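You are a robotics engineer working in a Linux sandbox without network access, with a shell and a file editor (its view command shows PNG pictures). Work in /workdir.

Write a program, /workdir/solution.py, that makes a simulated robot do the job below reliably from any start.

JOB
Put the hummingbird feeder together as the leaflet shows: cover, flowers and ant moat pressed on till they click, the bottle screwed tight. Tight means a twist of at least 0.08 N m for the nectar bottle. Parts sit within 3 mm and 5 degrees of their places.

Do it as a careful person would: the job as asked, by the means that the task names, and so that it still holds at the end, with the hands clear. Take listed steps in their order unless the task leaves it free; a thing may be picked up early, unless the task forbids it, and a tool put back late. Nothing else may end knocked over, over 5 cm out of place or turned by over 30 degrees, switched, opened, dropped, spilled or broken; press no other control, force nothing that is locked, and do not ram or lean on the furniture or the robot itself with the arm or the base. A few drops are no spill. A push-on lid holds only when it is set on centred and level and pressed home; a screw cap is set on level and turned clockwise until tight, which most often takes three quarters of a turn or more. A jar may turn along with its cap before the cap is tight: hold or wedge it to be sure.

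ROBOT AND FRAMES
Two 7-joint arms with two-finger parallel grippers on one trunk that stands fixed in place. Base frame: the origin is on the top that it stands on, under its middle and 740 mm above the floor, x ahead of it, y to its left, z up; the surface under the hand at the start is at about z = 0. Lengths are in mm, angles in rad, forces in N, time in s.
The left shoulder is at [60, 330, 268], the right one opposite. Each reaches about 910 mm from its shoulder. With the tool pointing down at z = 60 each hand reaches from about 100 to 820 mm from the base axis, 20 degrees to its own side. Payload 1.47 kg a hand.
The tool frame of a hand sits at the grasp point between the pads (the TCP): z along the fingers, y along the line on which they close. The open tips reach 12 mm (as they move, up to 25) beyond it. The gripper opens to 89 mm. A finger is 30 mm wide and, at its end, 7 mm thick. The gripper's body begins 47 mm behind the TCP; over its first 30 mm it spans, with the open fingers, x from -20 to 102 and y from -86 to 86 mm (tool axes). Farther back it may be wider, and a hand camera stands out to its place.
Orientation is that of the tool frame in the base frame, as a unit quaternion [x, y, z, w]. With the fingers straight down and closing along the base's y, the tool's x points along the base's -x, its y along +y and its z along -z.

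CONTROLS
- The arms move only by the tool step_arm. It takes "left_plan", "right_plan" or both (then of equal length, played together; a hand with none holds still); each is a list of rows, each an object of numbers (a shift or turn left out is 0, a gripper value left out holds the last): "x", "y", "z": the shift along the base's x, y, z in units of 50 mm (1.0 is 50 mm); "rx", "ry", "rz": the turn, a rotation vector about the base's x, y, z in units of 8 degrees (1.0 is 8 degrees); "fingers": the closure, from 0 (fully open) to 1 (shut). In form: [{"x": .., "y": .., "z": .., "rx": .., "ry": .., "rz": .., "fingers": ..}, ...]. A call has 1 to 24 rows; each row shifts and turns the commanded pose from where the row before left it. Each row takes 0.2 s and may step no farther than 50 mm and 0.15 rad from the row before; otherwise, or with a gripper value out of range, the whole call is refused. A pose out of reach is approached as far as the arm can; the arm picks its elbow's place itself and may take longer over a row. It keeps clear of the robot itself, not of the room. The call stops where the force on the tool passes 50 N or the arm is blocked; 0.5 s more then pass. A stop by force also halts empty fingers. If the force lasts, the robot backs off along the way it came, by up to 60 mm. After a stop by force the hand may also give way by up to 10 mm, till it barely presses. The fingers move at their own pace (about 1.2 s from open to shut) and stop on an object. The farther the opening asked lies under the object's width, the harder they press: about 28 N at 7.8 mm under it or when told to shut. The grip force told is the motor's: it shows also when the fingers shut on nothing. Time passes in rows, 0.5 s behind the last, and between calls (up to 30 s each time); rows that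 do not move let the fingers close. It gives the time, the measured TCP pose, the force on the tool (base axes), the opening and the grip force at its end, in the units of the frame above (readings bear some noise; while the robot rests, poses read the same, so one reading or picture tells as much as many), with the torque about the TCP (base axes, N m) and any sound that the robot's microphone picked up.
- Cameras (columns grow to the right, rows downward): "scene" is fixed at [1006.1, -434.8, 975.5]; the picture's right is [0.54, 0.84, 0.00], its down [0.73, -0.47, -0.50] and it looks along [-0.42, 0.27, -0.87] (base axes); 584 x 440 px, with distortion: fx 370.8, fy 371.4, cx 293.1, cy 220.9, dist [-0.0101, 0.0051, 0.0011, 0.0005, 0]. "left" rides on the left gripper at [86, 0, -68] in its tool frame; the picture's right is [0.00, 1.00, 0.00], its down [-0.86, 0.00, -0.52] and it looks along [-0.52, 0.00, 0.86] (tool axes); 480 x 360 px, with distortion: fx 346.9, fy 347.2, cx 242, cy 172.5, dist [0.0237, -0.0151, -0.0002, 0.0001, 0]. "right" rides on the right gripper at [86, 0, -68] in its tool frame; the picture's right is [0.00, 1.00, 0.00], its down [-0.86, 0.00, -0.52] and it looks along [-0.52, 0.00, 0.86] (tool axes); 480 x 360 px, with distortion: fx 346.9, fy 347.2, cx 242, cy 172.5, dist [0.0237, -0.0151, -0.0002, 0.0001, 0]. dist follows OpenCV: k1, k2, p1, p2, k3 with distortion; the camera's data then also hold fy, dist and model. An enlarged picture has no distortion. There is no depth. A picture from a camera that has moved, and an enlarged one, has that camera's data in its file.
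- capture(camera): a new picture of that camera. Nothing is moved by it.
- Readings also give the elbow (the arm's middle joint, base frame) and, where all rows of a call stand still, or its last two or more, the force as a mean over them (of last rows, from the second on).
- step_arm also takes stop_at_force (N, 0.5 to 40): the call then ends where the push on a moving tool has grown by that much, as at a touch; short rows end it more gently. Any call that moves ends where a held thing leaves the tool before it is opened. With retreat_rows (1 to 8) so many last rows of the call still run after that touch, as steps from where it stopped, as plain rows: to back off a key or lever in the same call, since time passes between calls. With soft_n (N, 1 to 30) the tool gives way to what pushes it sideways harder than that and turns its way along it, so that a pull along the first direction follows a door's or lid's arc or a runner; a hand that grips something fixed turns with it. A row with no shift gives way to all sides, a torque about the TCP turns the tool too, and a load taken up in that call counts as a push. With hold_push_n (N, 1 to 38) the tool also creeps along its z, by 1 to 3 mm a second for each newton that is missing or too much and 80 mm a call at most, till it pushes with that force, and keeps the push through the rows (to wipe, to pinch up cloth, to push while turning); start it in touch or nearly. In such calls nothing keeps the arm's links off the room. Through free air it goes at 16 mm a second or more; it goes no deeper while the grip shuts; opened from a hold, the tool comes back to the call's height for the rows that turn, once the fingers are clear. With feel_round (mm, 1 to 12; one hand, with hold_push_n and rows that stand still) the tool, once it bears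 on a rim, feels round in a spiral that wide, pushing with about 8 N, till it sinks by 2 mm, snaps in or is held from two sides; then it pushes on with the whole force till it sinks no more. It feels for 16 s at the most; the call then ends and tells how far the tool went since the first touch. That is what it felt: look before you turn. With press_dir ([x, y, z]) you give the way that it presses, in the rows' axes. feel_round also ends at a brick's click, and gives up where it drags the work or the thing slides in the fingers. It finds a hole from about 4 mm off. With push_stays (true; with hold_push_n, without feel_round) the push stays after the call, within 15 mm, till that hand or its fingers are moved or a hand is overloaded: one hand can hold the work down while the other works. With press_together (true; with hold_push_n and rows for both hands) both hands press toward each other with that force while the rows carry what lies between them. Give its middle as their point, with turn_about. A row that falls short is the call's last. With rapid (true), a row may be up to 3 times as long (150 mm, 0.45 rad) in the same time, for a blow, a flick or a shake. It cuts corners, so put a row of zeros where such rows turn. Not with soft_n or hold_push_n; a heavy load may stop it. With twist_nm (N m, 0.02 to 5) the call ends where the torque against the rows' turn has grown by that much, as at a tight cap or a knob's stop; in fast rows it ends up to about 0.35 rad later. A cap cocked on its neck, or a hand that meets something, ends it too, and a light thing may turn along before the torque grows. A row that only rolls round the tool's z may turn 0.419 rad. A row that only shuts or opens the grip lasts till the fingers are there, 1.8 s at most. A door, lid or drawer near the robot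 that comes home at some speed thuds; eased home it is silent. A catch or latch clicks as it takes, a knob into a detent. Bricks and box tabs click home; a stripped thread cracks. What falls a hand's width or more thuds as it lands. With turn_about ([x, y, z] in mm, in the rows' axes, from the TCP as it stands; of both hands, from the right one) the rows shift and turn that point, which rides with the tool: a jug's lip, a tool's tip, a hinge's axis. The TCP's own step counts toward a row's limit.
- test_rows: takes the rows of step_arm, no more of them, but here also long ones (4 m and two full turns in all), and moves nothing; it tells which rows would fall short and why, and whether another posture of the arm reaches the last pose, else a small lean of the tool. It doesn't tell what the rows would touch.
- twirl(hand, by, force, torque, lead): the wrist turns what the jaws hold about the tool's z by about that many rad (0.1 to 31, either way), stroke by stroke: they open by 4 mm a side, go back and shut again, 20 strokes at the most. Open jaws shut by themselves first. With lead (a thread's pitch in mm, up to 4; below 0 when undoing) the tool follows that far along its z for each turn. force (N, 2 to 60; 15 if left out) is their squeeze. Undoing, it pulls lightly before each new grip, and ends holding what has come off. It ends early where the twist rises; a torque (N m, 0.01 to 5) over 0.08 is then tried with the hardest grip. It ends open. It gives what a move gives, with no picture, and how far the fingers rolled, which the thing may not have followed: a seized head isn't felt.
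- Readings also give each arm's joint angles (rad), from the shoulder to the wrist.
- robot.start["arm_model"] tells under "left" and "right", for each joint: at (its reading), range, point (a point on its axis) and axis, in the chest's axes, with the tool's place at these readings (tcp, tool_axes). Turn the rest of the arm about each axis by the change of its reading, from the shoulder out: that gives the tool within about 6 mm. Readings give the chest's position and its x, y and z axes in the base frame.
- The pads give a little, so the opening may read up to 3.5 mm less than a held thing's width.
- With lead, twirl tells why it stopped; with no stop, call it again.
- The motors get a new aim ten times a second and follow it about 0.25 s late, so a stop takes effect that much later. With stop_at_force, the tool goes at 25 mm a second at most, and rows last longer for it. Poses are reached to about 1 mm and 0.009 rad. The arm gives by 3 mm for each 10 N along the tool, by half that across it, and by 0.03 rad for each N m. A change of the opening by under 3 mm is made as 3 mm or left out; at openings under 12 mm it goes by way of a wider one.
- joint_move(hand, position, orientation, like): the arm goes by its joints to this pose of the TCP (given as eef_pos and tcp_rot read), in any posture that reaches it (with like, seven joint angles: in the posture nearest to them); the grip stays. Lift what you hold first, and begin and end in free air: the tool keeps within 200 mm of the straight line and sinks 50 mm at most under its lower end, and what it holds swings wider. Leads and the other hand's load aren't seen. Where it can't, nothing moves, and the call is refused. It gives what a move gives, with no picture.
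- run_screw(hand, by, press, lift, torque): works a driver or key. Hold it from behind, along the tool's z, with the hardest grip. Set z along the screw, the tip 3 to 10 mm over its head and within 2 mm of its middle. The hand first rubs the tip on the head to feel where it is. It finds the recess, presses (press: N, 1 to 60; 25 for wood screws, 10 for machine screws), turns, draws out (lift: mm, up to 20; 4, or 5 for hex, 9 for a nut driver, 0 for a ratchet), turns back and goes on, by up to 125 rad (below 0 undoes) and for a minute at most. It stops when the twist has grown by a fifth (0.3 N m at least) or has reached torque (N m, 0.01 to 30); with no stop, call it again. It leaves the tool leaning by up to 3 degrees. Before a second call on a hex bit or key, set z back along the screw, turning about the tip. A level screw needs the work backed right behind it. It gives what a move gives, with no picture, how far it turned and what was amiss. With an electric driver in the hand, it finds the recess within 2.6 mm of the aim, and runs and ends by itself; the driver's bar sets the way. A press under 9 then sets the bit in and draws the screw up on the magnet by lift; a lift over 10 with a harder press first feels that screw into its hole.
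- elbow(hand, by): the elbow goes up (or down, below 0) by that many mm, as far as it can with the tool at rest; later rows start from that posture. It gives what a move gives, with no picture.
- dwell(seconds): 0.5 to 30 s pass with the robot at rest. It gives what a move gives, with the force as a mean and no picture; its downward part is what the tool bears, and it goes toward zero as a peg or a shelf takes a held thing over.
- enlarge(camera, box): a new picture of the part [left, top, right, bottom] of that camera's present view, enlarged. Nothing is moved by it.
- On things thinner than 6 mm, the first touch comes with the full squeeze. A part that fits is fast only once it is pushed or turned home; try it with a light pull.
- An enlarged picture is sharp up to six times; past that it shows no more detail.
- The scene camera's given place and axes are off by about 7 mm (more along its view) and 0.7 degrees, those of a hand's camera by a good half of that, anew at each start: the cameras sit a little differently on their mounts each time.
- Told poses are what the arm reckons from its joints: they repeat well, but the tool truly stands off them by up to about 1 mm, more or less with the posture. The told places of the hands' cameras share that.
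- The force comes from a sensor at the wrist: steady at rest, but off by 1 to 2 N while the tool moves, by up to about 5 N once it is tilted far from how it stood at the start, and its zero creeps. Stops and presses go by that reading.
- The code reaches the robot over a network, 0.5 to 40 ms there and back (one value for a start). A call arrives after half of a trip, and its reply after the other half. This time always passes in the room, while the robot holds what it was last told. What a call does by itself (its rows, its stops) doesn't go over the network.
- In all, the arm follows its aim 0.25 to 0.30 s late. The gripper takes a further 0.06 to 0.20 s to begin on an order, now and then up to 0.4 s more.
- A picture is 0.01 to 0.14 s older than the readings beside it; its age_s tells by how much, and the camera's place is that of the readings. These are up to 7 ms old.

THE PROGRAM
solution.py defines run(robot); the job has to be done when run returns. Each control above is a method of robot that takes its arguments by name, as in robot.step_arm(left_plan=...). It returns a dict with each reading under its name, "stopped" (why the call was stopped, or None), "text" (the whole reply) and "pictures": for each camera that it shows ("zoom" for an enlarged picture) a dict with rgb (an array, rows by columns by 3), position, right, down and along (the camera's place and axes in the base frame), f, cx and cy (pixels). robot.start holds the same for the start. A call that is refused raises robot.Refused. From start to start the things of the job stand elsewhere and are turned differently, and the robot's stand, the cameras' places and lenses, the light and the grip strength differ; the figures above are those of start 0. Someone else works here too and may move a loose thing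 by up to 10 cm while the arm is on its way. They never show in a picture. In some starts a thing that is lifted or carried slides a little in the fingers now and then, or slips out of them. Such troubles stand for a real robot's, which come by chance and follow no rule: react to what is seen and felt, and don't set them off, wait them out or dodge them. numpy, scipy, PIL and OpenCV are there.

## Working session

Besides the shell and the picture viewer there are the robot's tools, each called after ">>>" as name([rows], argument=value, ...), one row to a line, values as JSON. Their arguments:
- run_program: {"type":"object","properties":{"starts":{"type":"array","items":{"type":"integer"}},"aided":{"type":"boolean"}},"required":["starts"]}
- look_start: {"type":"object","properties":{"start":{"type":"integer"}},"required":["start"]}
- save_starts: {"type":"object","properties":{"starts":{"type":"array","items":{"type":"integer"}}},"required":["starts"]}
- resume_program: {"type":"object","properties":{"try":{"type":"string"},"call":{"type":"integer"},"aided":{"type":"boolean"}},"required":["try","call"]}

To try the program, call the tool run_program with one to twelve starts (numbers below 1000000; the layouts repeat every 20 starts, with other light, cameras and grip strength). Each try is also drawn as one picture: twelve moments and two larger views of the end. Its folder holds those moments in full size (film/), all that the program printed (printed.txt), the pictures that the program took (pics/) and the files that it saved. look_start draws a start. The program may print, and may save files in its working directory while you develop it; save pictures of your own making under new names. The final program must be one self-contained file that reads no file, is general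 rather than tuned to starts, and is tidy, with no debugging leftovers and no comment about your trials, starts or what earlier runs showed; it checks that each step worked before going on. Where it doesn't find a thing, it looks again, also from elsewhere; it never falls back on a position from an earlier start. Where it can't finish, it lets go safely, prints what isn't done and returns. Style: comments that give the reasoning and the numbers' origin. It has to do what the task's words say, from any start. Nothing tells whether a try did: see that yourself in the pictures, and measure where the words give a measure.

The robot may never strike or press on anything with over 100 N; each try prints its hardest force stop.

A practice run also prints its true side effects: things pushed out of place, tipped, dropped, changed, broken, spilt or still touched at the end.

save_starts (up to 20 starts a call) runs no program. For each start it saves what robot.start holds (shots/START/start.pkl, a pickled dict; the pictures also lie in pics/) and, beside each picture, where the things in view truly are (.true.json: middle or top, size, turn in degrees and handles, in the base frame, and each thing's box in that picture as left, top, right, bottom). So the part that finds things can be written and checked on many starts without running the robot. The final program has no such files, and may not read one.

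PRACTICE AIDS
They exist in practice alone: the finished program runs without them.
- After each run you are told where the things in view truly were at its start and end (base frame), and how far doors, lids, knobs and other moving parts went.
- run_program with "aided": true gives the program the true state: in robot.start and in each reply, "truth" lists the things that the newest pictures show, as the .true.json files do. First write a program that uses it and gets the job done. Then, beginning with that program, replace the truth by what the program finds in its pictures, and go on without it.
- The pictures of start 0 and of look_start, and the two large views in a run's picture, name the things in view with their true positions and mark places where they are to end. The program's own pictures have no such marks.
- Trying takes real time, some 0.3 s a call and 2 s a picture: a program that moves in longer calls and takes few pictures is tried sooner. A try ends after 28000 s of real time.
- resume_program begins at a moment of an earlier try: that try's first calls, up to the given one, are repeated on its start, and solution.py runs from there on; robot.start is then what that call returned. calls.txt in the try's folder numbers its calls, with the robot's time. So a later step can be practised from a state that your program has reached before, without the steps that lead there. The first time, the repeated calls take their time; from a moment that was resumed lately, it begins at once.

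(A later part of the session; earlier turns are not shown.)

```bash
cd /workdir; cat src/10_base.py src/20_arm.py src/40_rig.py
```

```text
"""Assembles the hummingbird feeder in the leaflet's order: ring, cover, flowers, bottle, moat.

Lengths are mm and angles rad. A pose is a pair (position, 3x3 rotation) in the base frame.
"""
from functools import cached_property

import cv2
import numpy as np
from scipy.spatial.transform import Rotation

X, Y, Z = np.eye(3)
HANDS = ('left', 'right')
DOWN = np.diag([-1.0, 1.0, -1.0])  # fingers down, closing along y, camera on the robot's side
OPEN = 89.0


class Failed(Exception):
    """A step did not work; it may be tried again."""


def vec(*values):
    return np.array(values, float)


def unit(v):
    return v / (np.linalg.norm(v, axis=-1, keepdims=True) + 1e-12)


def length(v):
    return float(np.linalg.norm(v))


def turn(rotvec):
    return Rotation.from_rotvec(rotvec).as_matrix()


def turn_between(start, end):
    return Rotation.from_matrix(end @ start.T).as_rotvec()


def heading(angle):
    return vec(np.cos(angle), np.sin(angle), 0)


def azimuth(v):
    return float(np.arctan2(v[1], v[0]))


def angle_between(a, b):
    return float(np.arccos(np.clip(unit(a) @ unit(b), -1, 1)))


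def swing(a, b):
    """The smallest rotation that takes direction a to direction b."""
    axis = np.cross(a, b)
    if length(axis) < 1e-9:
        axis = np.cross(a, X if abs(a[0]) < 0.9 else Y)
    return turn(unit(axis) * angle_between(a, b))


def around(count, start=0.0):
    return start + np.arange(count) * 2 * np.pi / count


def compose(a, b):
    return a[0] + a[1] @ b[0], a[1] @ b[1]


def invert(a):
    return -a[1].T @ a[0], a[1].T


def shifted(pose, by):
    return pose[0] + by, pose[1]


def tip_reach(width):
    """How far the finger tips stand beyond the TCP: they swing on 55 mm links, from 12 mm
    when open to 25 mm when nearly shut."""
    return np.sqrt(55.0 ** 2 - (width / 2 - 9.0) ** 2) - 30.0


# ---------------------------------------------------------------- arm model and path planning

# The chain of robot.start["arm_model"] with all joints turned back to zero: joints 1, 3, 5, 7
# turn about their link's z, the others about y. The left arm counts the z joints backward.
SHOULDER = {'left': vec(60, 330, 268), 'right': vec(60, -330, 268)}
SENSE = {'left': vec(-1, 1, -1, 1, -1, 1, -1), 'right': np.ones(7)}
LINKS = np.array([[0, 0, 0], [0, 0, 0], [0, 0, 293], [52.5, 0, 0], [-77.5, 0, 342.5], [0, 0, 0],
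                  [-76, 0, 97]])
FLANGE_TO_TCP = 149.8
# The joints' ranges less 0.1 rad. Joint 4 also stays bent: the arm does not stretch fully.
JOINT_LOW = vec(-2.95, -1.92, -2.95, 0.73, -2.95, -1.56, -2.95)
JOINT_HIGH = vec(2.95, 1.96, 2.95, 3.06, 2.95, 3.0, 2.95)
ELBOW_SWINGS = (0, 0.5, -0.5, 1.0, -1.0, 1.5, -1.5)

# Balls that fill the left arm's outline as the scene camera shows it: link, x, y, z, radius.
# The right arm is its mirror image.
ARM_BALLS = np.array([
    (0, 0, 0, -240, 62), (0, 0, 0, -170, 50), (0, 0, 0, -115, 50), (0, 0, 0, -60, 50),
    (0, 0, 10, 0, 55), (1, 0, -80, 0, 56), (1, 0, -76, 65, 53), (1, 0, -55, 125, 50),
    (1, 0, 0, 150, 48), (2, 0, 0, -90, 48), (2, 25, 0, -45, 48), (2, 52, -10, 0, 54),
    (3, 0, 76, 0, 54), (3, -35, 70, 45, 51), (3, -70, 55, 95, 47), (3, -77, 0, 115, 46),
    (3, -77, 0, 170, 43), (4, 0, 0, -120, 43), (4, 0, 45, -70, 40), (4, 0, 58, 0, 47),
    (5, 0, -20, 0, 47), (5, -76, 0, -5, 49), (5, -76, 0, 45, 47), (5, -76, 0, 90, 45)], float)
ARM_LINK = ARM_BALLS[:, 0].astype(int)
# The robot's camera mast on the base origin: foot, bracket, backward-leaning tube and head.
MAST_BALLS = np.array(
    [(0, 0, 20, 50), (0, 0, 60, 44), (30, 0, 100, 34), (-30, 0, 100, 36), (-80, 0, 100, 36),
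     (-130, 0, 800, 85)] + [(-10 - 0.254 * h, 0, 110 + h, 26) for h in range(0, 640, 35)], float)
NO_BALLS = np.zeros((0, 4))


def hand_balls(width):
    """Balls (x, y, z, radius) that fill the gripper and its camera, in the tool frame."""
    tip, half = tip_reach(width), width / 2
    balls = [(45, 0, -105, 16), (66, 0, -90, 14), (86, 0, -73, 23)]
    for side in (-1, 1):
        balls += [(0, 14 * side, -122, 40), (0, 18 * side, -84, 38),
                  (0, side * (38 + half * 0.6), tip - 70, 20), (0, side * (half + 20), tip - 46, 17)]
        for x in (-11.5, 0, 11.5):
            balls += [(x, side * (half + 3.5), tip - up, 3.7) for up in (3.7, 12, 22)]
        balls += [(0, side * (half + 7), tip - up, 8) for up in (16, 28)]
    return np.array(balls, float)


def chain(hand, joints):
    """Origins and rotations of the seven links for a batch of joint vectors."""
    joints = np.atleast_2d(joints) * SENSE[hand]
    at = np.tile(SHOULDER[hand], (len(joints), 1))
    rot = np.tile(np.eye(3), (len(joints), 1, 1))
    origins, rotations = [], []
    for i in range(7):
        at = at + rot @ LINKS[i]
        c, s = np.cos(joints[:, i, None]), np.sin(joints[:, i, None])
        x, y, z = rot[..., 0], rot[..., 1], rot[..., 2]
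        rot = np.stack([c * x - s * z, y, s * x + c * z] if i % 2 else
                       [c * x + s * y, c * y - s * x, z], -1)
        origins.append(at)
        rotations.append(rot)
    return np.stack(origins, 1), np.stack(rotations, 1)


def tool_of(origins, rotations):
    return origins[:, 6] + rotations[:, 6, :, 2] * FLANGE_TO_TCP, rotations[:, 6] * vec(-1, -1, 1)


def tool_at(hand, joints):
    position, rotation = tool_of(*chain(hand, joints))
    return position[0], rotation[0]


def arm_centres(hand, origins, rotations):
    offsets = ARM_BALLS[:, 1:4] * vec(1, np.sign(SHOULDER[hand][1]), 1)
    return origins[:, ARM_LINK] + np.einsum('nmij,mj->nmi', rotations[:, ARM_LINK], offsets)


def placed(balls, positions, rotations):
    return positions[:, None] + np.einsum('nij,mj->nmi', rotations, balls[:, :3])


def robot_balls(hand, joints, width):
    links = chain(hand, joints)
    gripper = hand_balls(width)
    return np.vstack([np.c_[arm_centres(hand, *links)[0], ARM_BALLS[:, 4]],
                      np.c_[placed(gripper, *tool_of(*links))[0], gripper[:, 3]]])


def first_postures(hand, positions, rotations, swings, flips):
    """Closed-form postures that ignore the wrist's 76 mm offset; Newton steps finish them."""
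    wrist = positions - rotations[:, :, 2] * (FLANGE_TO_TCP + 97) - SHOULDER[hand]
    far = np.clip(np.linalg.norm(wrist, axis=1), 170, 620)
    bend = 0.4 + np.arccos((far ** 2 - 297.7 ** 2 - 351.2 ** 2) / (2 * 297.7 * 351.2))
    out = 52.5 - 77.5 * np.cos(bend) + 342.5 * np.sin(bend)
    vx, vy = out * np.cos(swings), out * np.sin(swings)
    vz = 293 + 77.5 * np.sin(bend) + 342.5 * np.cos(bend)
    lean = np.arccos(np.clip(wrist[:, 2] / np.hypot(vx, vz), -0.95, 0.95)) - np.arctan2(vx, vz)
    joints = np.zeros((len(wrist), 7))
    joints[:, 0] = (np.arctan2(wrist[:, 1], wrist[:, 0])
                    - np.arctan2(vy, np.cos(lean) * vx + np.sin(lean) * vz))
    joints[:, 1], joints[:, 2], joints[:, 3] = lean, swings, bend
    rest = chain(hand, joints * SENSE[hand])[1][:, 3].transpose(0, 2, 1) @ (rotations * vec(-1, -1, 1))
    joints[:, 4] = np.arctan2(flips * rest[:, 1, 2], flips * rest[:, 0, 2])
    joints[:, 5] = flips * np.arccos(np.clip(rest[:, 2, 2], -1, 1))
    joints[:, 6] = np.arctan2(flips * rest[:, 2, 1], -flips * rest[:, 2, 0])
    return joints * SENSE[hand]


def solve_joints(hand, positions, rotations, joints):
    """Damped Newton steps with joint 3, the elbow's swing, held. Also says which rows arrived."""
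    joints, moving = joints.copy(), [0, 1, 3, 4, 5, 6]
    arrived, todo = np.zeros(len(joints), bool), np.arange(len(joints))
    for _ in range(25):
        origins, links = chain(hand, joints[todo])
        at, rot = tool_of(origins, links)
        error = np.c_[(positions[todo] - at) / 300, 0.5 * np.cross(rot, rotations[todo], axis=1).sum(2)]
        done = (np.abs(error).max(1) < 2e-4) & ((rot * rotations[todo]).sum((1, 2)) > 2.9)
        arrived[todo[done]] = True
        axes = np.stack([links[:, i, :, 2 - i % 2] * SENSE[hand][i] for i in moving], 1)
        slope = np.concatenate([np.cross(axes, at[:, None] - origins[:, moving]) / 300, axes], 2)
        step = np.linalg.solve(slope @ slope.transpose(0, 2, 1) + 1e-3 * np.eye(6),
                               slope @ error[..., None])[..., 0]
        step *= np.minimum(1, 0.4 / (np.abs(step).max(1, keepdims=True) + 1e-9))
        todo, step = todo[~done], step[~done]
        if not len(todo):
            break
        joints[np.ix_(todo, moving)] += step
    joints = (joints + np.pi) % (2 * np.pi) - np.pi
    return joints, arrived & (joints > JOINT_LOW).all(1) & (joints < JOINT_HIGH).all(1)


def ball_gaps(centres, radii, others):
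    """Least gap of each row of balls to a fixed set of balls."""
    squares = ((centres ** 2).sum(-1)[..., None] - 2 * centres @ others[:, :3].T
               + (others[:, :3] ** 2).sum(-1))
    return ((np.sqrt(np.maximum(squares, 0)) - others[:, 3]).min(-1) - radii).min(-1)


class Space:
    """What one arm must keep clear of, with its present opening and load.

    Things on the table are upright columns (x, y, radius, top). Walls are not measured: the arm
    stays inside a fence drawn round the places that are known to be free."""

    FENCE_WAYS = np.array([heading(a) for a in around(16)])

    def __init__(self, hand, width, columns, fixed, free_discs, load=NO_BALLS):
        self.hand, self.columns, self.fixed = hand, columns, fixed
        self.gripper = np.vstack([hand_balls(width), load])
        self.fence = (free_discs[:, :2] @ self.FENCE_WAYS[:, :2].T + free_discs[:, 2:]).max(0)

    def room_gaps(self, centres, radii):
        gaps = np.minimum(centres[..., 2], (self.fence - centres @ self.FENCE_WAYS.T).min(-1)) - radii
        for tall in (False, True):
            columns = self.columns[(self.columns[:, 3] > 70) == tall].astype('f4')
            low = centres[..., 2] - radii < columns[:, 3].max(initial=-99) + 40
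            if len(columns) and low.any():
                at = centres[low].astype('f4')
                beside = np.hypot(at[:, :1] - columns[:, 0], at[:, 1:2] - columns[:, 1]) - columns[:, 2]
                above = at[:, 2:] - columns[:, 3]
                near = np.where((beside > 0) & (above > 0), np.hypot(beside, above),
                                np.maximum(beside, above)).min(1)
                gaps[low] = np.minimum(gaps[low], near - np.broadcast_to(radii, low.shape)[low])
        return gaps.min(-1)

    def tool_gaps(self, positions, rotations):
        centres, radii = placed(self.gripper, positions, rotations), self.gripper[:, 3]
        return np.minimum(self.room_gaps(centres, radii), ball_gaps(centres, radii, self.fixed) - 8)

    def arm_gaps(self, joints):
        """The links' gap to the room and to the robot itself, less 8 mm for the rough model."""
        links = chain(self.hand, joints)
        centres, radii = arm_centres(self.hand, *links), ARM_BALLS[:, 4]
        gaps = np.minimum(self.room_gaps(centres[:, ARM_LINK > 1], radii[ARM_LINK > 1]),
                          ball_gaps(centres[:, ARM_LINK > 0], radii[ARM_LINK > 0], self.fixed))
        outer = np.concatenate([centres[:, ARM_LINK > 3], placed(self.gripper, *tool_of(*links))], 1)
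        sizes = np.r_[radii[ARM_LINK > 3], self.gripper[:, 3]]
        for pick, own in ((slice(None), ARM_LINK < 2), (slice(-len(self.gripper), None), ARM_LINK == 3)):
            apart = np.linalg.norm(outer[:, pick, None] - centres[:, None, own], axis=-1) - radii[own]
            gaps = np.minimum(gaps, (apart.min(-1) - sizes[pick]).min(-1))
        return gaps - 8

    def gaps(self, joints):
        return np.minimum(self.arm_gaps(joints), self.tool_gaps(*tool_of(*chain(self.hand, joints))))

    def postures(self, ways, now=None, least_gap=0.0):
        """For ways (equally long lists of poses, gone through in straight lines) the cost and the
        first joint vector of the best posture of each; the cost is infinite where none is clear.
        The cost favours room to spare, a raised elbow, joints off their ends and little travel."""
        positions = np.array([[pose[0] for pose in way] for way in ways])
        rotations = np.array([[pose[1] for pose in way] for way in ways])
        count, stops = positions.shape[:2]
        costs, best = np.full(count, np.inf), np.zeros((count, 7))
        room = self.tool_gaps(positions.reshape(-1, 3), rotations.reshape(-1, 3, 3)).reshape(count, stops)
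        wrists = positions - rotations[..., 2] * (FLANGE_TO_TCP + 97) - SHOULDER[self.hand]
        usable = (room.min(1) >= least_gap) & (np.linalg.norm(wrists, axis=-1).max(1) < 720)
        way, swings, flips = (grid.ravel() for grid in np.meshgrid(np.flatnonzero(usable), ELBOW_SWINGS,
                                                                  (1.0, -1.0), indexing='ij'))
        if not len(way):
            return costs, best
        first = joints = first_postures(self.hand, positions[way, 0], rotations[way, 0], swings, flips)
        cost = 0.5 * swings ** 2 + 0.6 * (flips < 0) + 0.12 * np.clip(8 - room[way].min(1), 0, None)
        for stop in range(stops):
            reached, good = solve_joints(self.hand, positions[way, stop], rotations[way, stop], joints)
            if stop:
                good &= np.abs(reached - joints).max(1) < 1.0
            way, cost, joints = way[good], cost[good], reached[good]
            first = first[good] if stop else joints
            if not len(way):
                return costs, best
            gaps = self.arm_gaps(joints)
            spare = np.minimum(joints - JOINT_LOW, JOINT_HIGH - joints).min(1)
            strain = 0.05 * np.clip(25 - gaps, 0, None) + 4 * np.clip(0.25 - spare, 0, None)
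            cost = cost + np.where(gaps > 0, strain / stops, np.inf)
        if now is not None:
            travel = np.abs(first - now)
            cost = cost + 0.2 * travel.max(1) + 0.05 * travel.sum(1)
        for i in np.argsort(-cost):
            costs[way[i]], best[way[i]] = cost[i], first[i]
        return costs, best

    def path(self, start, goal):
        """Joint vectors whose straight joint-space legs are clear, or None."""
        at_ends = self.gaps(np.array([start, goal]))

        def clear(a, b):
            steps = np.linspace(a, b, int(np.abs(b - a) @ vec(30, 30, 20, 20, 12, 12, 6)) + 3)
            # 12 mm to spare, except right beside an end that itself has less.
            wanted = np.minimum.reduce([np.full(len(steps), 12.0)] + [
                gap - 3 + 20 * np.abs(steps - end).max(1) for gap, end in zip(at_ends, (start, goal))])
            return bool((self.gaps(steps) >= wanted).all())

        def raised(joints, by):
            position, rotation = tool_at(self.hand, joints)
            higher, good = solve_joints(self.hand, (position + by * Z)[None], rotation[None], joints[None])
            return [higher[0]] if good[0] else []

        def shortened(nodes):
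            legs, i = [], 0
            while i < len(nodes) - 1:
                i = next((j for j in range(len(nodes) - 1, i, -1) if clear(nodes[i], nodes[j])), None)
                if i is None:
                    return None
                legs.append(nodes[i])
            return legs

        for by in (40, 110, 220):
            legs = shortened([start] + raised(start, by) + raised((start + goal) / 2, by)
                             + raised(goal, by) + [goal])
            if legs:
                return legs
        return self.grown_path(start, goal, clear, shortened)

    def grown_path(self, start, goal, clear, shortened):
        """Grows a tree from each end toward random postures till the two meet."""
        random = np.random.default_rng(0)
        trees = [[start], [goal]], [[None], [None]]
        low = np.maximum(np.minimum(start, goal) - 0.9, JOINT_LOW)
        high = np.minimum(np.maximum(start, goal) + 0.9, JOINT_HIGH)
        for round_ in range(600):
            aim, side = random.uniform(low, high), round_ % 2
            for joining in (False, True):
                nodes, parents = trees[0][side ^ joining], trees[1][side ^ joining]
                near = int(np.argmin(np.linalg.norm(np.array(nodes) - aim, axis=1)))
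                if not joining:
                    aim = nodes[near] + unit(aim - nodes[near]) * min(0.7, length(aim - nodes[near]))
                if not clear(nodes[near], aim):
                    break
                nodes.append(aim)
                parents.append(near)
            else:
                halves = [], []
                for half, nodes, parents in zip(halves, *trees):
                    i = len(nodes) - 1
                    while i is not None:
                        half.append(nodes[i])
                        i = parents[i]
                return shortened(halves[0][::-1] + halves[1][1:])
        return None


# ---------------------------------------------------------------- moving and looking

def other(hand):
    return 'left' if hand == 'right' else 'right'


def outward(hand):
    return np.sign(SHOULDER[hand][1])


def camera_pose(at, along):
    """The tool pose that puts its camera at a place, looking along a way, with the picture level."""
    along = unit(along)
    right = unit(np.cross(Z, along))
    return compose((at, np.c_[right, np.cross(along, right), along]), invert(CAMERA_MOUNT))


class Rig:
    """The robot with its latest readings and what is known to be in its way."""

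    def __init__(self, robot):
        self.robot, self.now = robot, dict(robot.start)
        self.correction = {name: NO_CORRECTION for name in HANDS + ('scene',)}
        self.mount = {hand: compose(invert(self.pose(hand)), told_pose(robot.start['pictures'][hand]))
                      for hand in HANDS}
        self.load = {hand: NO_BALLS for hand in HANDS}
        self.obstacles = {}
        # No wall stands within these discs (x, y, radius): round the arms' feet, which need this
        # room to turn, round the mast and round the hands as they started.
        self.free = [(0, 0, 125)]
        for hand in HANDS:
            self.free += [(*SHOULDER[hand][:2], 190), (*self.pose(hand)[0][:2], 120)]

    def call(self, control, **arguments):
        reply = getattr(self.robot, control)(**arguments)
        self.now.update(reply)
        return reply

    def pose(self, hand):
        return np.array(self.now[hand + '_eef_pos']), Rotation.from_quat(self.now[hand + '_tcp_rot']).as_matrix()

    def joints(self, hand):
        return np.array(self.now[hand + '_joint angles'])

    def width(self, hand):
        return self.now[hand + '_gripper_width']

    def force(self, hand):
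        return np.array(self.now[hand + '_force'])

    def balls(self, hand):
        return robot_balls(hand, self.joints(hand), self.width(hand))

    def space(self, hand, width=None, without=(), load=None, extra=NO_BALLS):
        columns = [extra] + [c for name, c in self.obstacles.items() if name not in without]
        return Space(hand, self.width(hand) if width is None else width, np.vstack(columns),
                     np.vstack([MAST_BALLS, self.balls(other(hand))]), np.array(self.free, float),
                     self.load[hand] if load is None else load)

    def travel(self, hand, goal, space=None):
        """Goes by the joints along a clear path. False if there is none or the robot refuses it."""
        legs = (space or self.space(hand)).path(self.joints(hand), goal)
        return legs is not None and all(self.leg(hand, joints) for joints in legs)

    def leg(self, hand, joints, splits=2):
        position, rotation = tool_at(hand, joints)
        try:
            reply = self.call('joint_move', hand=hand, position=position.tolist(), like=joints.tolist(),
                              orientation=Rotation.from_matrix(rotation).as_quat().tolist())
        except self.robot.Refused:
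            # A leg that bulges too far from the straight line is refused; its halves bulge less.
            middle = (self.joints(hand) + joints) / 2
            return splits > 0 and self.leg(hand, middle, splits - 1) and self.leg(hand, joints, splits - 1)
        if reply['stopped']:
            raise Failed(f'the {hand} arm was stopped: {reply["stopped"]}')
        return True

    def reach(self, hand, ways, extra_costs=0.0, space=None, least_gap=0.0):
        """Travels to the first pose of the cheapest of the ways and returns that way's index."""
        costs, joints = (space or self.space(hand)).postures(ways, self.joints(hand), least_gap)
        costs = costs + extra_costs
        for i in np.argsort(costs)[:5]:
            if np.isfinite(costs[i]) and self.travel(hand, joints[i]):
                return int(i)
        raise Failed(f'the {hand} hand finds no way there')

    def rows(self, hand, pose, step, roll):
        at, rotation = self.pose(hand)
        shift, spin = pose[0] - at, turn_between(rotation, pose[1])
        count = int(np.ceil(max(length(shift) / step, length(spin) / roll, 1)))
        values = np.r_[shift / 50, np.degrees(spin) / 8] / count
        return [dict(zip(('x', 'y', 'z', 'rx', 'ry', 'rz'), values.tolist())) for _ in range(count)]

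    def line(self, hand, pose, step=40.0, roll=0.14, **options):
        """Goes straight to a pose in rows of at most step mm and returns the last reply."""
        rows = self.rows(hand, pose, step, roll)
        for first in range(0, len(rows), 24):
            reply = self.call('step_arm', **{hand + '_plan': rows[first:first + 24]}, **options)
            if reply['stopped']:
                break
        return reply

    def fingers(self, hand, width):
        self.call('step_arm', **{hand + '_plan': [{'fingers': float(np.clip(1 - width / OPEN, 0, 1))}]})

    def view_of(self, camera, picture):
        held = (self.mount[camera], self.width(camera)) if camera in HANDS else ()
        return View(picture, camera, self.correction[camera], {h: self.balls(h) for h in HANDS}, *held)

    def capture(self, camera):
        return self.view_of(camera, self.robot.capture(camera=camera)['pictures'][camera])

    def enlarge(self, camera, box):
        return self.view_of(camera, self.robot.enlarge(camera=camera, box=[float(b) for b in box])['pictures']['zoom'])

    def close_up(self, hand, point, size):
        """An enlarged picture, at least size mm wide and high, round a point."""
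        picture = self.robot.start['pictures'][hand]
        at, axes = compose(compose(self.pose(hand), self.mount[hand]), self.correction[hand])
        x, y, depth = (point - at) @ axes
        high, wide = picture['rgb'].shape[:2]
        half = vec(wide, high) / 2 * np.clip(picture['f'] * size / max(depth, 1) / high, 1 / 6, 1)
        middle = vec(picture['cx'], picture['cy']) + picture['f'] * vec(x, y) / max(depth, 1)
        middle = np.clip(middle, half, vec(wide, high) - half)
        return self.enlarge(hand, np.r_[middle - half, middle + half])
```

```bash
cd /workdir; cat src/30_view.py src/32_shapes.py src/34_fit.py; tail -5 runs/009_start4/calls.txt | cut -c1-200
```

```text
# ---------------------------------------------------------------- pictures

# A hand camera's nominal place and axes (right, down, along) in its tool frame.
CAMERA_MOUNT = vec(86.6, 0, -67.5), turn(-0.5437 * Y) @ turn(np.pi / 2 * Z)
NO_CORRECTION = np.zeros(3), np.eye(3)


def told_pose(picture):
    axes = np.c_[picture['right'], picture['down'], picture['along']]
    return np.array(picture['position'], float), Rotation.from_matrix(axes).as_matrix()


def outline_of(pixels):
    """Indices of the convex hull's corners, clockwise on the screen."""
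    return cv2.convexHull(pixels.astype('f4'), returnPoints=False)[:, 0]


def fill(mask, pixels):
    cv2.fillConvexPoly(mask, np.round(np.clip(pixels[outline_of(pixels)], -3e4, 3e4)).astype('i4'), 1)


class View:
    """One picture, freed of distortion, with its camera and with the robot as it stood."""

    def __init__(self, picture, camera, correction, balls, mount=None, width=None):
        self.camera, self.balls, self.width = camera, balls, width
        self.told = told_pose(picture)
        self.tool = mount and compose(self.told, invert(mount))
        self.at, self.axes = compose(self.told, correction)
        self.focal = vec(picture['f'], picture.get('fy', picture['f']))
        self.middle = vec(picture['cx'], picture['cy'])
        self.rgb = np.asarray(picture['rgb'], 'u1')
        self.size = np.array(self.rgb.shape[1::-1])
        if np.any(picture.get('dist', 0)):
            maps = cv2.initUndistortRectifyMap(self.lens(), np.array(picture['dist'], float), None,
                                               self.lens(), tuple(self.size), cv2.CV_32FC1)
            self.rgb = cv2.remap(self.rgb, *maps, cv2.INTER_CUBIC, borderMode=cv2.BORDER_REPLICATE)

    def lens(self):
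        return np.vstack([np.c_[np.diag(self.focal), self.middle], Z])

    def depth(self, points):
        return (points - self.at) @ self.axes[:, 2]

    def project(self, points):
        local = (points - self.at) @ self.axes
        return local[..., :2] / np.maximum(local[..., 2:], 5) * self.focal + self.middle

    def rays(self, pixels):
        flat = (np.asarray(pixels) - self.middle) / self.focal
        return np.concatenate([flat, np.ones(flat.shape[:-1] + (1,))], -1) @ self.axes.T

    def ground(self, pixels, height):
        rays = self.rays(pixels)
        return self.at + rays * (height - self.at[2]) / np.minimum(rays[..., 2:], -0.02)

    def pixels_per_mm(self, point):
        return self.focal[0] / max(self.depth(point), 20)

    def sample(self, image, pixels):
        pixels = pixels.astype('f4')
        return cv2.remap(image, pixels[..., 0], pixels[..., 1], cv2.INTER_LINEAR, borderMode=cv2.BORDER_REPLICATE)

    def shows(self, points, margin=3):
        """Whether points lie in the picture and off the robot."""
        pixels = self.project(points)
        inside = ((pixels >= margin) & (pixels < self.size - 1 - margin)).all(-1)
        column, row = np.moveaxis(np.where(inside[..., None], np.round(pixels), 0).astype(int), -1, 0)
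        return inside & (self.robot_mask[row, column] == 0)

    @cached_property
    def robot_mask(self):
        """Where the robot may be. The camera's own fingers are drawn exactly, the rest as balls."""
        mask = np.zeros(self.rgb.shape[:2], 'u1')
        if self.camera in HANDS:
            for piece in fingers_shape(self.width).pieces:
                fill(mask, self.project(self.tool[0] + piece @ self.tool[1].T))
            grow = 2 * int(0.7 * self.pixels_per_mm(self.tool[0])) + 3
            mask = cv2.dilate(mask, np.ones((grow, grow), 'u1'))
        balls = [MAST_BALLS] + [self.balls[hand][:8 if hand == self.camera else None] for hand in HANDS]
        for *centre, radius in np.vstack(balls):
            if self.depth(centre) > radius + 10:
                ring = circle(radius, 0, 12) @ swing(Z, centre - self.at).T
                fill(mask, self.project(centre + ring))
        return mask

    @cached_property
    def logs(self):
        """Log colours, in which a colour cast is a mere offset. The 12 tames the grain in the dark."""
        return np.log(cv2.GaussianBlur(self.rgb.astype('f4'), (0, 0), 0.8) + 12)

    @cached_property
    def tints(self):
        """Magenta against green, and green against blue, both zero on the grey that prevails."""
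        red, green, blue = np.moveaxis(self.logs, -1, 0)
        tints = np.dstack([red + blue - 2 * green, green - blue])
        grey = (np.abs(tints) < (0.2, 0.35)).all(-1) & (green > np.log(60))
        return tints - (np.median(tints[grey], axis=0) if grey.sum() > 500 else 0)

    def colour(self, name):
        """How much each pixel looks like a part's colour, from 0 to 1. The divisors are what the
        palest, gleaming spots of such a part still reach."""
        magenta, yellow = np.moveaxis(self.tints, -1, 0)
        if name == 'dark':
            light = self.logs.mean(-1)
            return np.clip((np.percentile(light, 80) - light) / 1.0, 0, 1)
        return np.clip({'red': magenta / 0.6, 'pink': magenta / 0.12, 'yellow': yellow / 1.3}[name], 0, 1)


# ---------------------------------------------------------------- the parts' shapes

def circle(radius, z, count=48):
    angles = around(count)
    return np.c_[radius * np.cos(angles), radius * np.sin(angles), np.full(count, float(z))]


def lathe(profile, count=48):
    """The corner points of a convex body of revolution, from (radius, height) pairs."""
    return np.vstack([circle(radius, z, count) for radius, z in profile])


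def slab(half_width, y_range, end, corner):
    """A finger's plate: 45 mm long up to its end, where the corners are rounded."""
    rim = [(half_width - corner * (1 - np.cos(a)), end - corner * (1 - np.sin(a)))
           for a in np.linspace(0, np.pi / 2, 4)] + [(half_width, end - 45)]
    return np.array([(side * x, y, z) for x, z in rim for side in (-1, 1) for y in y_range])


class Shape:
    """A thing as convex pieces, in a frame at its foot with z up as it sits in the feeder.

    Holes are dark discs that face up, each with the pieces that can hide it. Stripes are thin red
    circles. A bore is a pair of circles through which the table shows."""

    def __init__(self, colour, pieces, holes=(), stripes=(), bore=()):
        self.colour, self.pieces, self.holes, self.stripes, self.bore = colour, pieces, holes, stripes, bore
        self.points = np.vstack(pieces)
        self.centre = Z * (self.points[:, 2].min() + self.points[:, 2].max()) / 2
        self.size = 2 * np.linalg.norm(self.points - self.centre, axis=1).max()


def fingers_shape(width):
    """Both fingers in the tool frame: rubber pad, steel plate and the block behind it."""
    tip, half = tip_reach(width), width / 2
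    return Shape('dark', [piece * vec(1, side, 1) for side in (-1, 1) for piece in (
        slab(14.6, (half, half + 1.9), tip - 0.7, 2.6), slab(15.8, (half + 1.9, half + 7), tip + 0.3, 3.3),
        slab(7.1, (half + 7, half + 14.4), tip - 9.2, 2))])


# All sizes were measured by fitting these shapes to close-ups from many sides.
PORTS = [42.9 * heading(a) for a in around(4)]
PETALS = [8.4 * heading(a) for a in around(5)]
BASIN = Shape('red', [lathe([(49, 0), (64.7, 14), (64.7, 18.4)]), lathe([(58.85, 18), (58.85, 38.4)])])
RING = Shape('dark', [lathe([(87.6, 9.2), (90, 11.5), (90, 15.9), (87.6, 18.2)], 72),
                      lathe([(64.5, 0), (64.5, 11)])], bore=(circle(61.1, 0), circle(61.1, 11)))
COVER = Shape('red', [lathe([(63.05, 0), (63.05, 13)]), lathe([(19, 13), (19, 30)], 24)]
              + [port + lathe([(9.5, 13), (9.5, 24)], 16) for port in PORTS],
              holes=[(circle(13.95, 28.55), ())] + [(port + circle(4.8, 22.9, 24), (1,)) for port in PORTS])
FLOWER = Shape('yellow', [lathe([(3.9, 0), (4.65, 1), (4.65, 9)], 16),
                          lathe([(7.25, 11), (7.25, 21.3), (5, 24.7)], 20)]
               + [petal + lathe([(7.05, 9.1), (7.05, 11.1)], 24) for petal in PETALS],
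               holes=[(circle(1.78, 24.7, 16), ())])
BOTTLE = Shape('pink', [lathe([(13.75, 0), (13.75, 20)], 24),
                        lathe([(13.75, 20), (27, 40), (27, 101), (20, 106.5)]),
                        lathe([(20, 106.5), (20, 118.8), (19, 120)], 32)],
               stripes=[circle(27.1, z) for z in (55.2, 70.2, 85.2)])
MOAT = Shape('red', [lathe([(23.9, 0), (23.9, 15.8)]), lathe([(26.95, 15.8), (26.95, 35.9)])])


# ---------------------------------------------------------------- fitting shapes to pictures

def edge_normals(corners):
    along = unit(np.roll(corners, -1, 0) - corners)
    return along[:, ::-1] * (1, -1)


def outside_by(corners, pixels):
    """How many pixels each point lies outside a convex outline; below zero inside."""
    normals = edge_normals(corners)
    return (pixels @ normals.T - (corners * normals).sum(1)).max(1)


def contour(shape, pose, view, spacing):
    """Points on the lines that the shape shows from this camera, about spacing pixels apart.

    Returns their places in the shape's frame, the lines' normals in the picture (pointing off the
    shape's colour), and each one's kind: 0 outline, 1 hole, 2 stripe."""
    camera = (view.at - pose[0]) @ pose[1]

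    def traced(points, step):
        pixels = view.project(pose[0] + points @ pose[1].T)
        hull = outline_of(pixels)
        corners, ends = pixels[hull], np.c_[points, pixels][np.r_[hull, hull[0]]]
        run = np.r_[0, np.cumsum(np.linalg.norm(np.diff(ends[:, 3:], axis=0), axis=1) + 1e-6)]
        stops = np.interp(np.arange(step / 2, run[-1] + step / 2, step), run, np.arange(len(run)))
        side = np.minimum(stops.astype(int), len(hull) - 1)
        samples = ends[side] + (ends[side + 1] - ends[side]) * (stops - side)[:, None]
        return corners, samples[:, :3], samples[:, 3:], edge_normals(corners)[side]

    found = []

    def keep(trace, wanted, sign, kind):
        found.append(np.c_[trace[1], sign * trace[3], np.full(len(trace[1]), kind)][wanted])

    def clear_of(trace, others):
        return np.all([outside_by(other[0], trace[2]) > 0.5 for other in others] + [trace[2][:, 0] < 1e9], 0)

    pieces = [traced(piece, spacing) for piece in shape.pieces]
    for trace in pieces:
        keep(trace, clear_of(trace, [other for other in pieces if other is not trace]), 1, 0)
    for points, hiders in shape.holes:
        if unit(camera - points[0])[2] > 0.2:
            trace = traced(points, spacing / 2)
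            keep(trace, clear_of(trace, [pieces[i] for i in hiders]), -1, 1)
    bore = [traced(points, spacing) for points in shape.bore]
    for trace, other in zip(bore, bore[::-1]):
        keep(trace, ~clear_of(trace, [other]), -1, 1)
    for points in shape.stripes:
        trace = traced(points, spacing)
        keep(trace, (unit(trace[1] * (1, 1, 0)) * unit(camera - trace[1])).sum(1) > 0.25, 1, 2)
    found = np.vstack(found)
    return found[:, :3], found[:, 3:5], found[:, 5]


def matches(shape, pose, view, reach, colour):
    """Looks up to reach mm to both sides of the shape's contour for the picture's own lines.

    Returns the contour points that the picture can show, for each the normal of the plane through
    the camera and the line that was found, and how clear that line is, from 0 to 1."""
    scale = view.pixels_per_mm(pose[0] + pose[1] @ shape.centre)
    local, normals, kinds = contour(shape, pose, view, np.clip(shape.size * scale / 45, 2, 8))
    points = pose[0] + local @ pose[1].T
    shown = view.shows(points)
    if shown.sum() < 8:
        return np.zeros((0, 3)), np.zeros((0, 3)), np.zeros(0)
    local, normals, kinds, pixels = local[shown], normals[shown], kinds[shown], view.project(points[shown])
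    half = int(max(reach * scale, 2)) + 1
    steps = np.arange(-half - 4, half + 5)
    across = pixels[:, None] + steps[:, None] * normals[:, None]
    logs, tint = view.sample(view.logs, across), view.sample(colour, across)
    middle = np.arange(4, len(steps) - 4)
    # An edge is a change of colour; it counts fully where the part's own colour ends there.
    linear = np.exp(logs / 2)
    change = np.linalg.norm(linear[:, middle + 1] - linear[:, middle - 1], axis=-1)
    ending = np.clip(tint[:, middle - 3] - tint[:, middle + 3], 0, 1)
    if shape.colour != 'dark':
        darkening = np.clip((logs[:, middle - 3] - logs[:, middle + 3]).max(-1), 0, 1)
        ending = np.where(kinds[:, None] == 1, np.maximum(ending, darkening), ending)
    clear = np.tanh(change / 0.8) * (0.15 + 0.85 * np.tanh(ending / 0.4))
    # A stripe is a narrow dip in the green.
    dip = np.clip(np.minimum(logs[:, middle - 4, 1], logs[:, middle + 4, 1]) - logs[:, middle, 1], 0, None)
    change = np.where(kinds[:, None] == 2, dip, change)
    clear = np.where(kinds[:, None] == 2, np.tanh(dip / 0.2), clear)
    padded = np.pad(change, ((0, 0), (1, 1)), constant_values=np.inf)
    peaks = (change >= padded[:, :-2]) & (change >= padded[:, 2:])
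    best = np.argmax(peaks * clear * np.exp(-0.5 * (steps[middle] / half) ** 2), 1).clip(1, len(middle) - 2)
    each = np.arange(len(best))
    before, top, after = (change[each, best + i] for i in (-1, 0, 1))
    offset = steps[middle][best] + np.clip((after - before) / (2 * (2 * top - before - after) + 1e-6), -1, 1)
    hits = pixels + offset[:, None] * normals
    planes = unit(np.cross(view.rays(hits), view.rays(hits + normals[:, ::-1] * (1, -1))))
    return local, planes, (peaks * clear)[each, best]


def fit(shape, pose, views, slack, reaches=(8, 5, 3, 2, 1.2), frame=np.eye(3)):
    """Moves a shape from a first guess till its contour lies on the lines in the views.

    slack: how far the guess may be off, as three shifts and three turns in the axes of frame.
    Returns the pose and the share of the contour that the worst of the views bears out."""
    colours = [view.colour(shape.colour) for view in views]
    (start, first_rotation), rotation = pose, pose[1]
    centre = first = start + rotation @ shape.centre
    hold = np.kron(np.eye(2), frame.T) / np.array(slack, float)[:, None]
    for reach in reaches:
        found = [matches(shape, (centre - rotation @ shape.centre, rotation), view, reach, colour)
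                 for view, colour in zip(views, colours)]
        local, planes, clear = (np.concatenate(column) for column in zip(*found))
        which = np.repeat(np.arange(len(views)), [len(each[0]) for each in found])
        cameras = np.array([view.at for view in views])[which]
        pixel = np.array([1 / view.pixels_per_mm(centre) for view in views])[which]
        for narrowing in (0.6, 0.3, 0.2, 0.2):
            arms = (local - shape.centre) @ rotation.T
            misses = (planes * (centre + arms - cameras)).sum(1)
            spread = np.maximum(reach * narrowing, 0.7 * pixel)
            # Neighbouring points share their errors, so together they weigh as about 30 would.
            weights = clear / (1 + (misses / spread) ** 2) ** 2 / spread ** 2 * 30 * len(views) / max(len(local), 30)
            slopes = np.c_[planes, np.cross(arms, planes)]
            moved = hold @ np.r_[centre - first, turn_between(first_rotation, rotation)]
            step = np.linalg.solve(slopes.T * weights @ slopes + hold.T @ hold,
                                   -slopes.T @ (weights * misses) - hold.T @ moved)
            centre, rotation = centre + step[:3], turn(step[3:]) @ rotation
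    borne = np.minimum(clear / 0.5, 1) * (np.abs(misses) < 0.35 + pixel)
    share = min(borne[which == i].sum() / max((which == i).sum(), 25) for i in range(len(views)))
    return (centre - rotation @ shape.centre, rotation), float(share)
186 170.1 s joint_move
187 171.2 s joint_move
188 171.2 s enlarge
189 171.3 s enlarge
190 173.0 s step_arm
```

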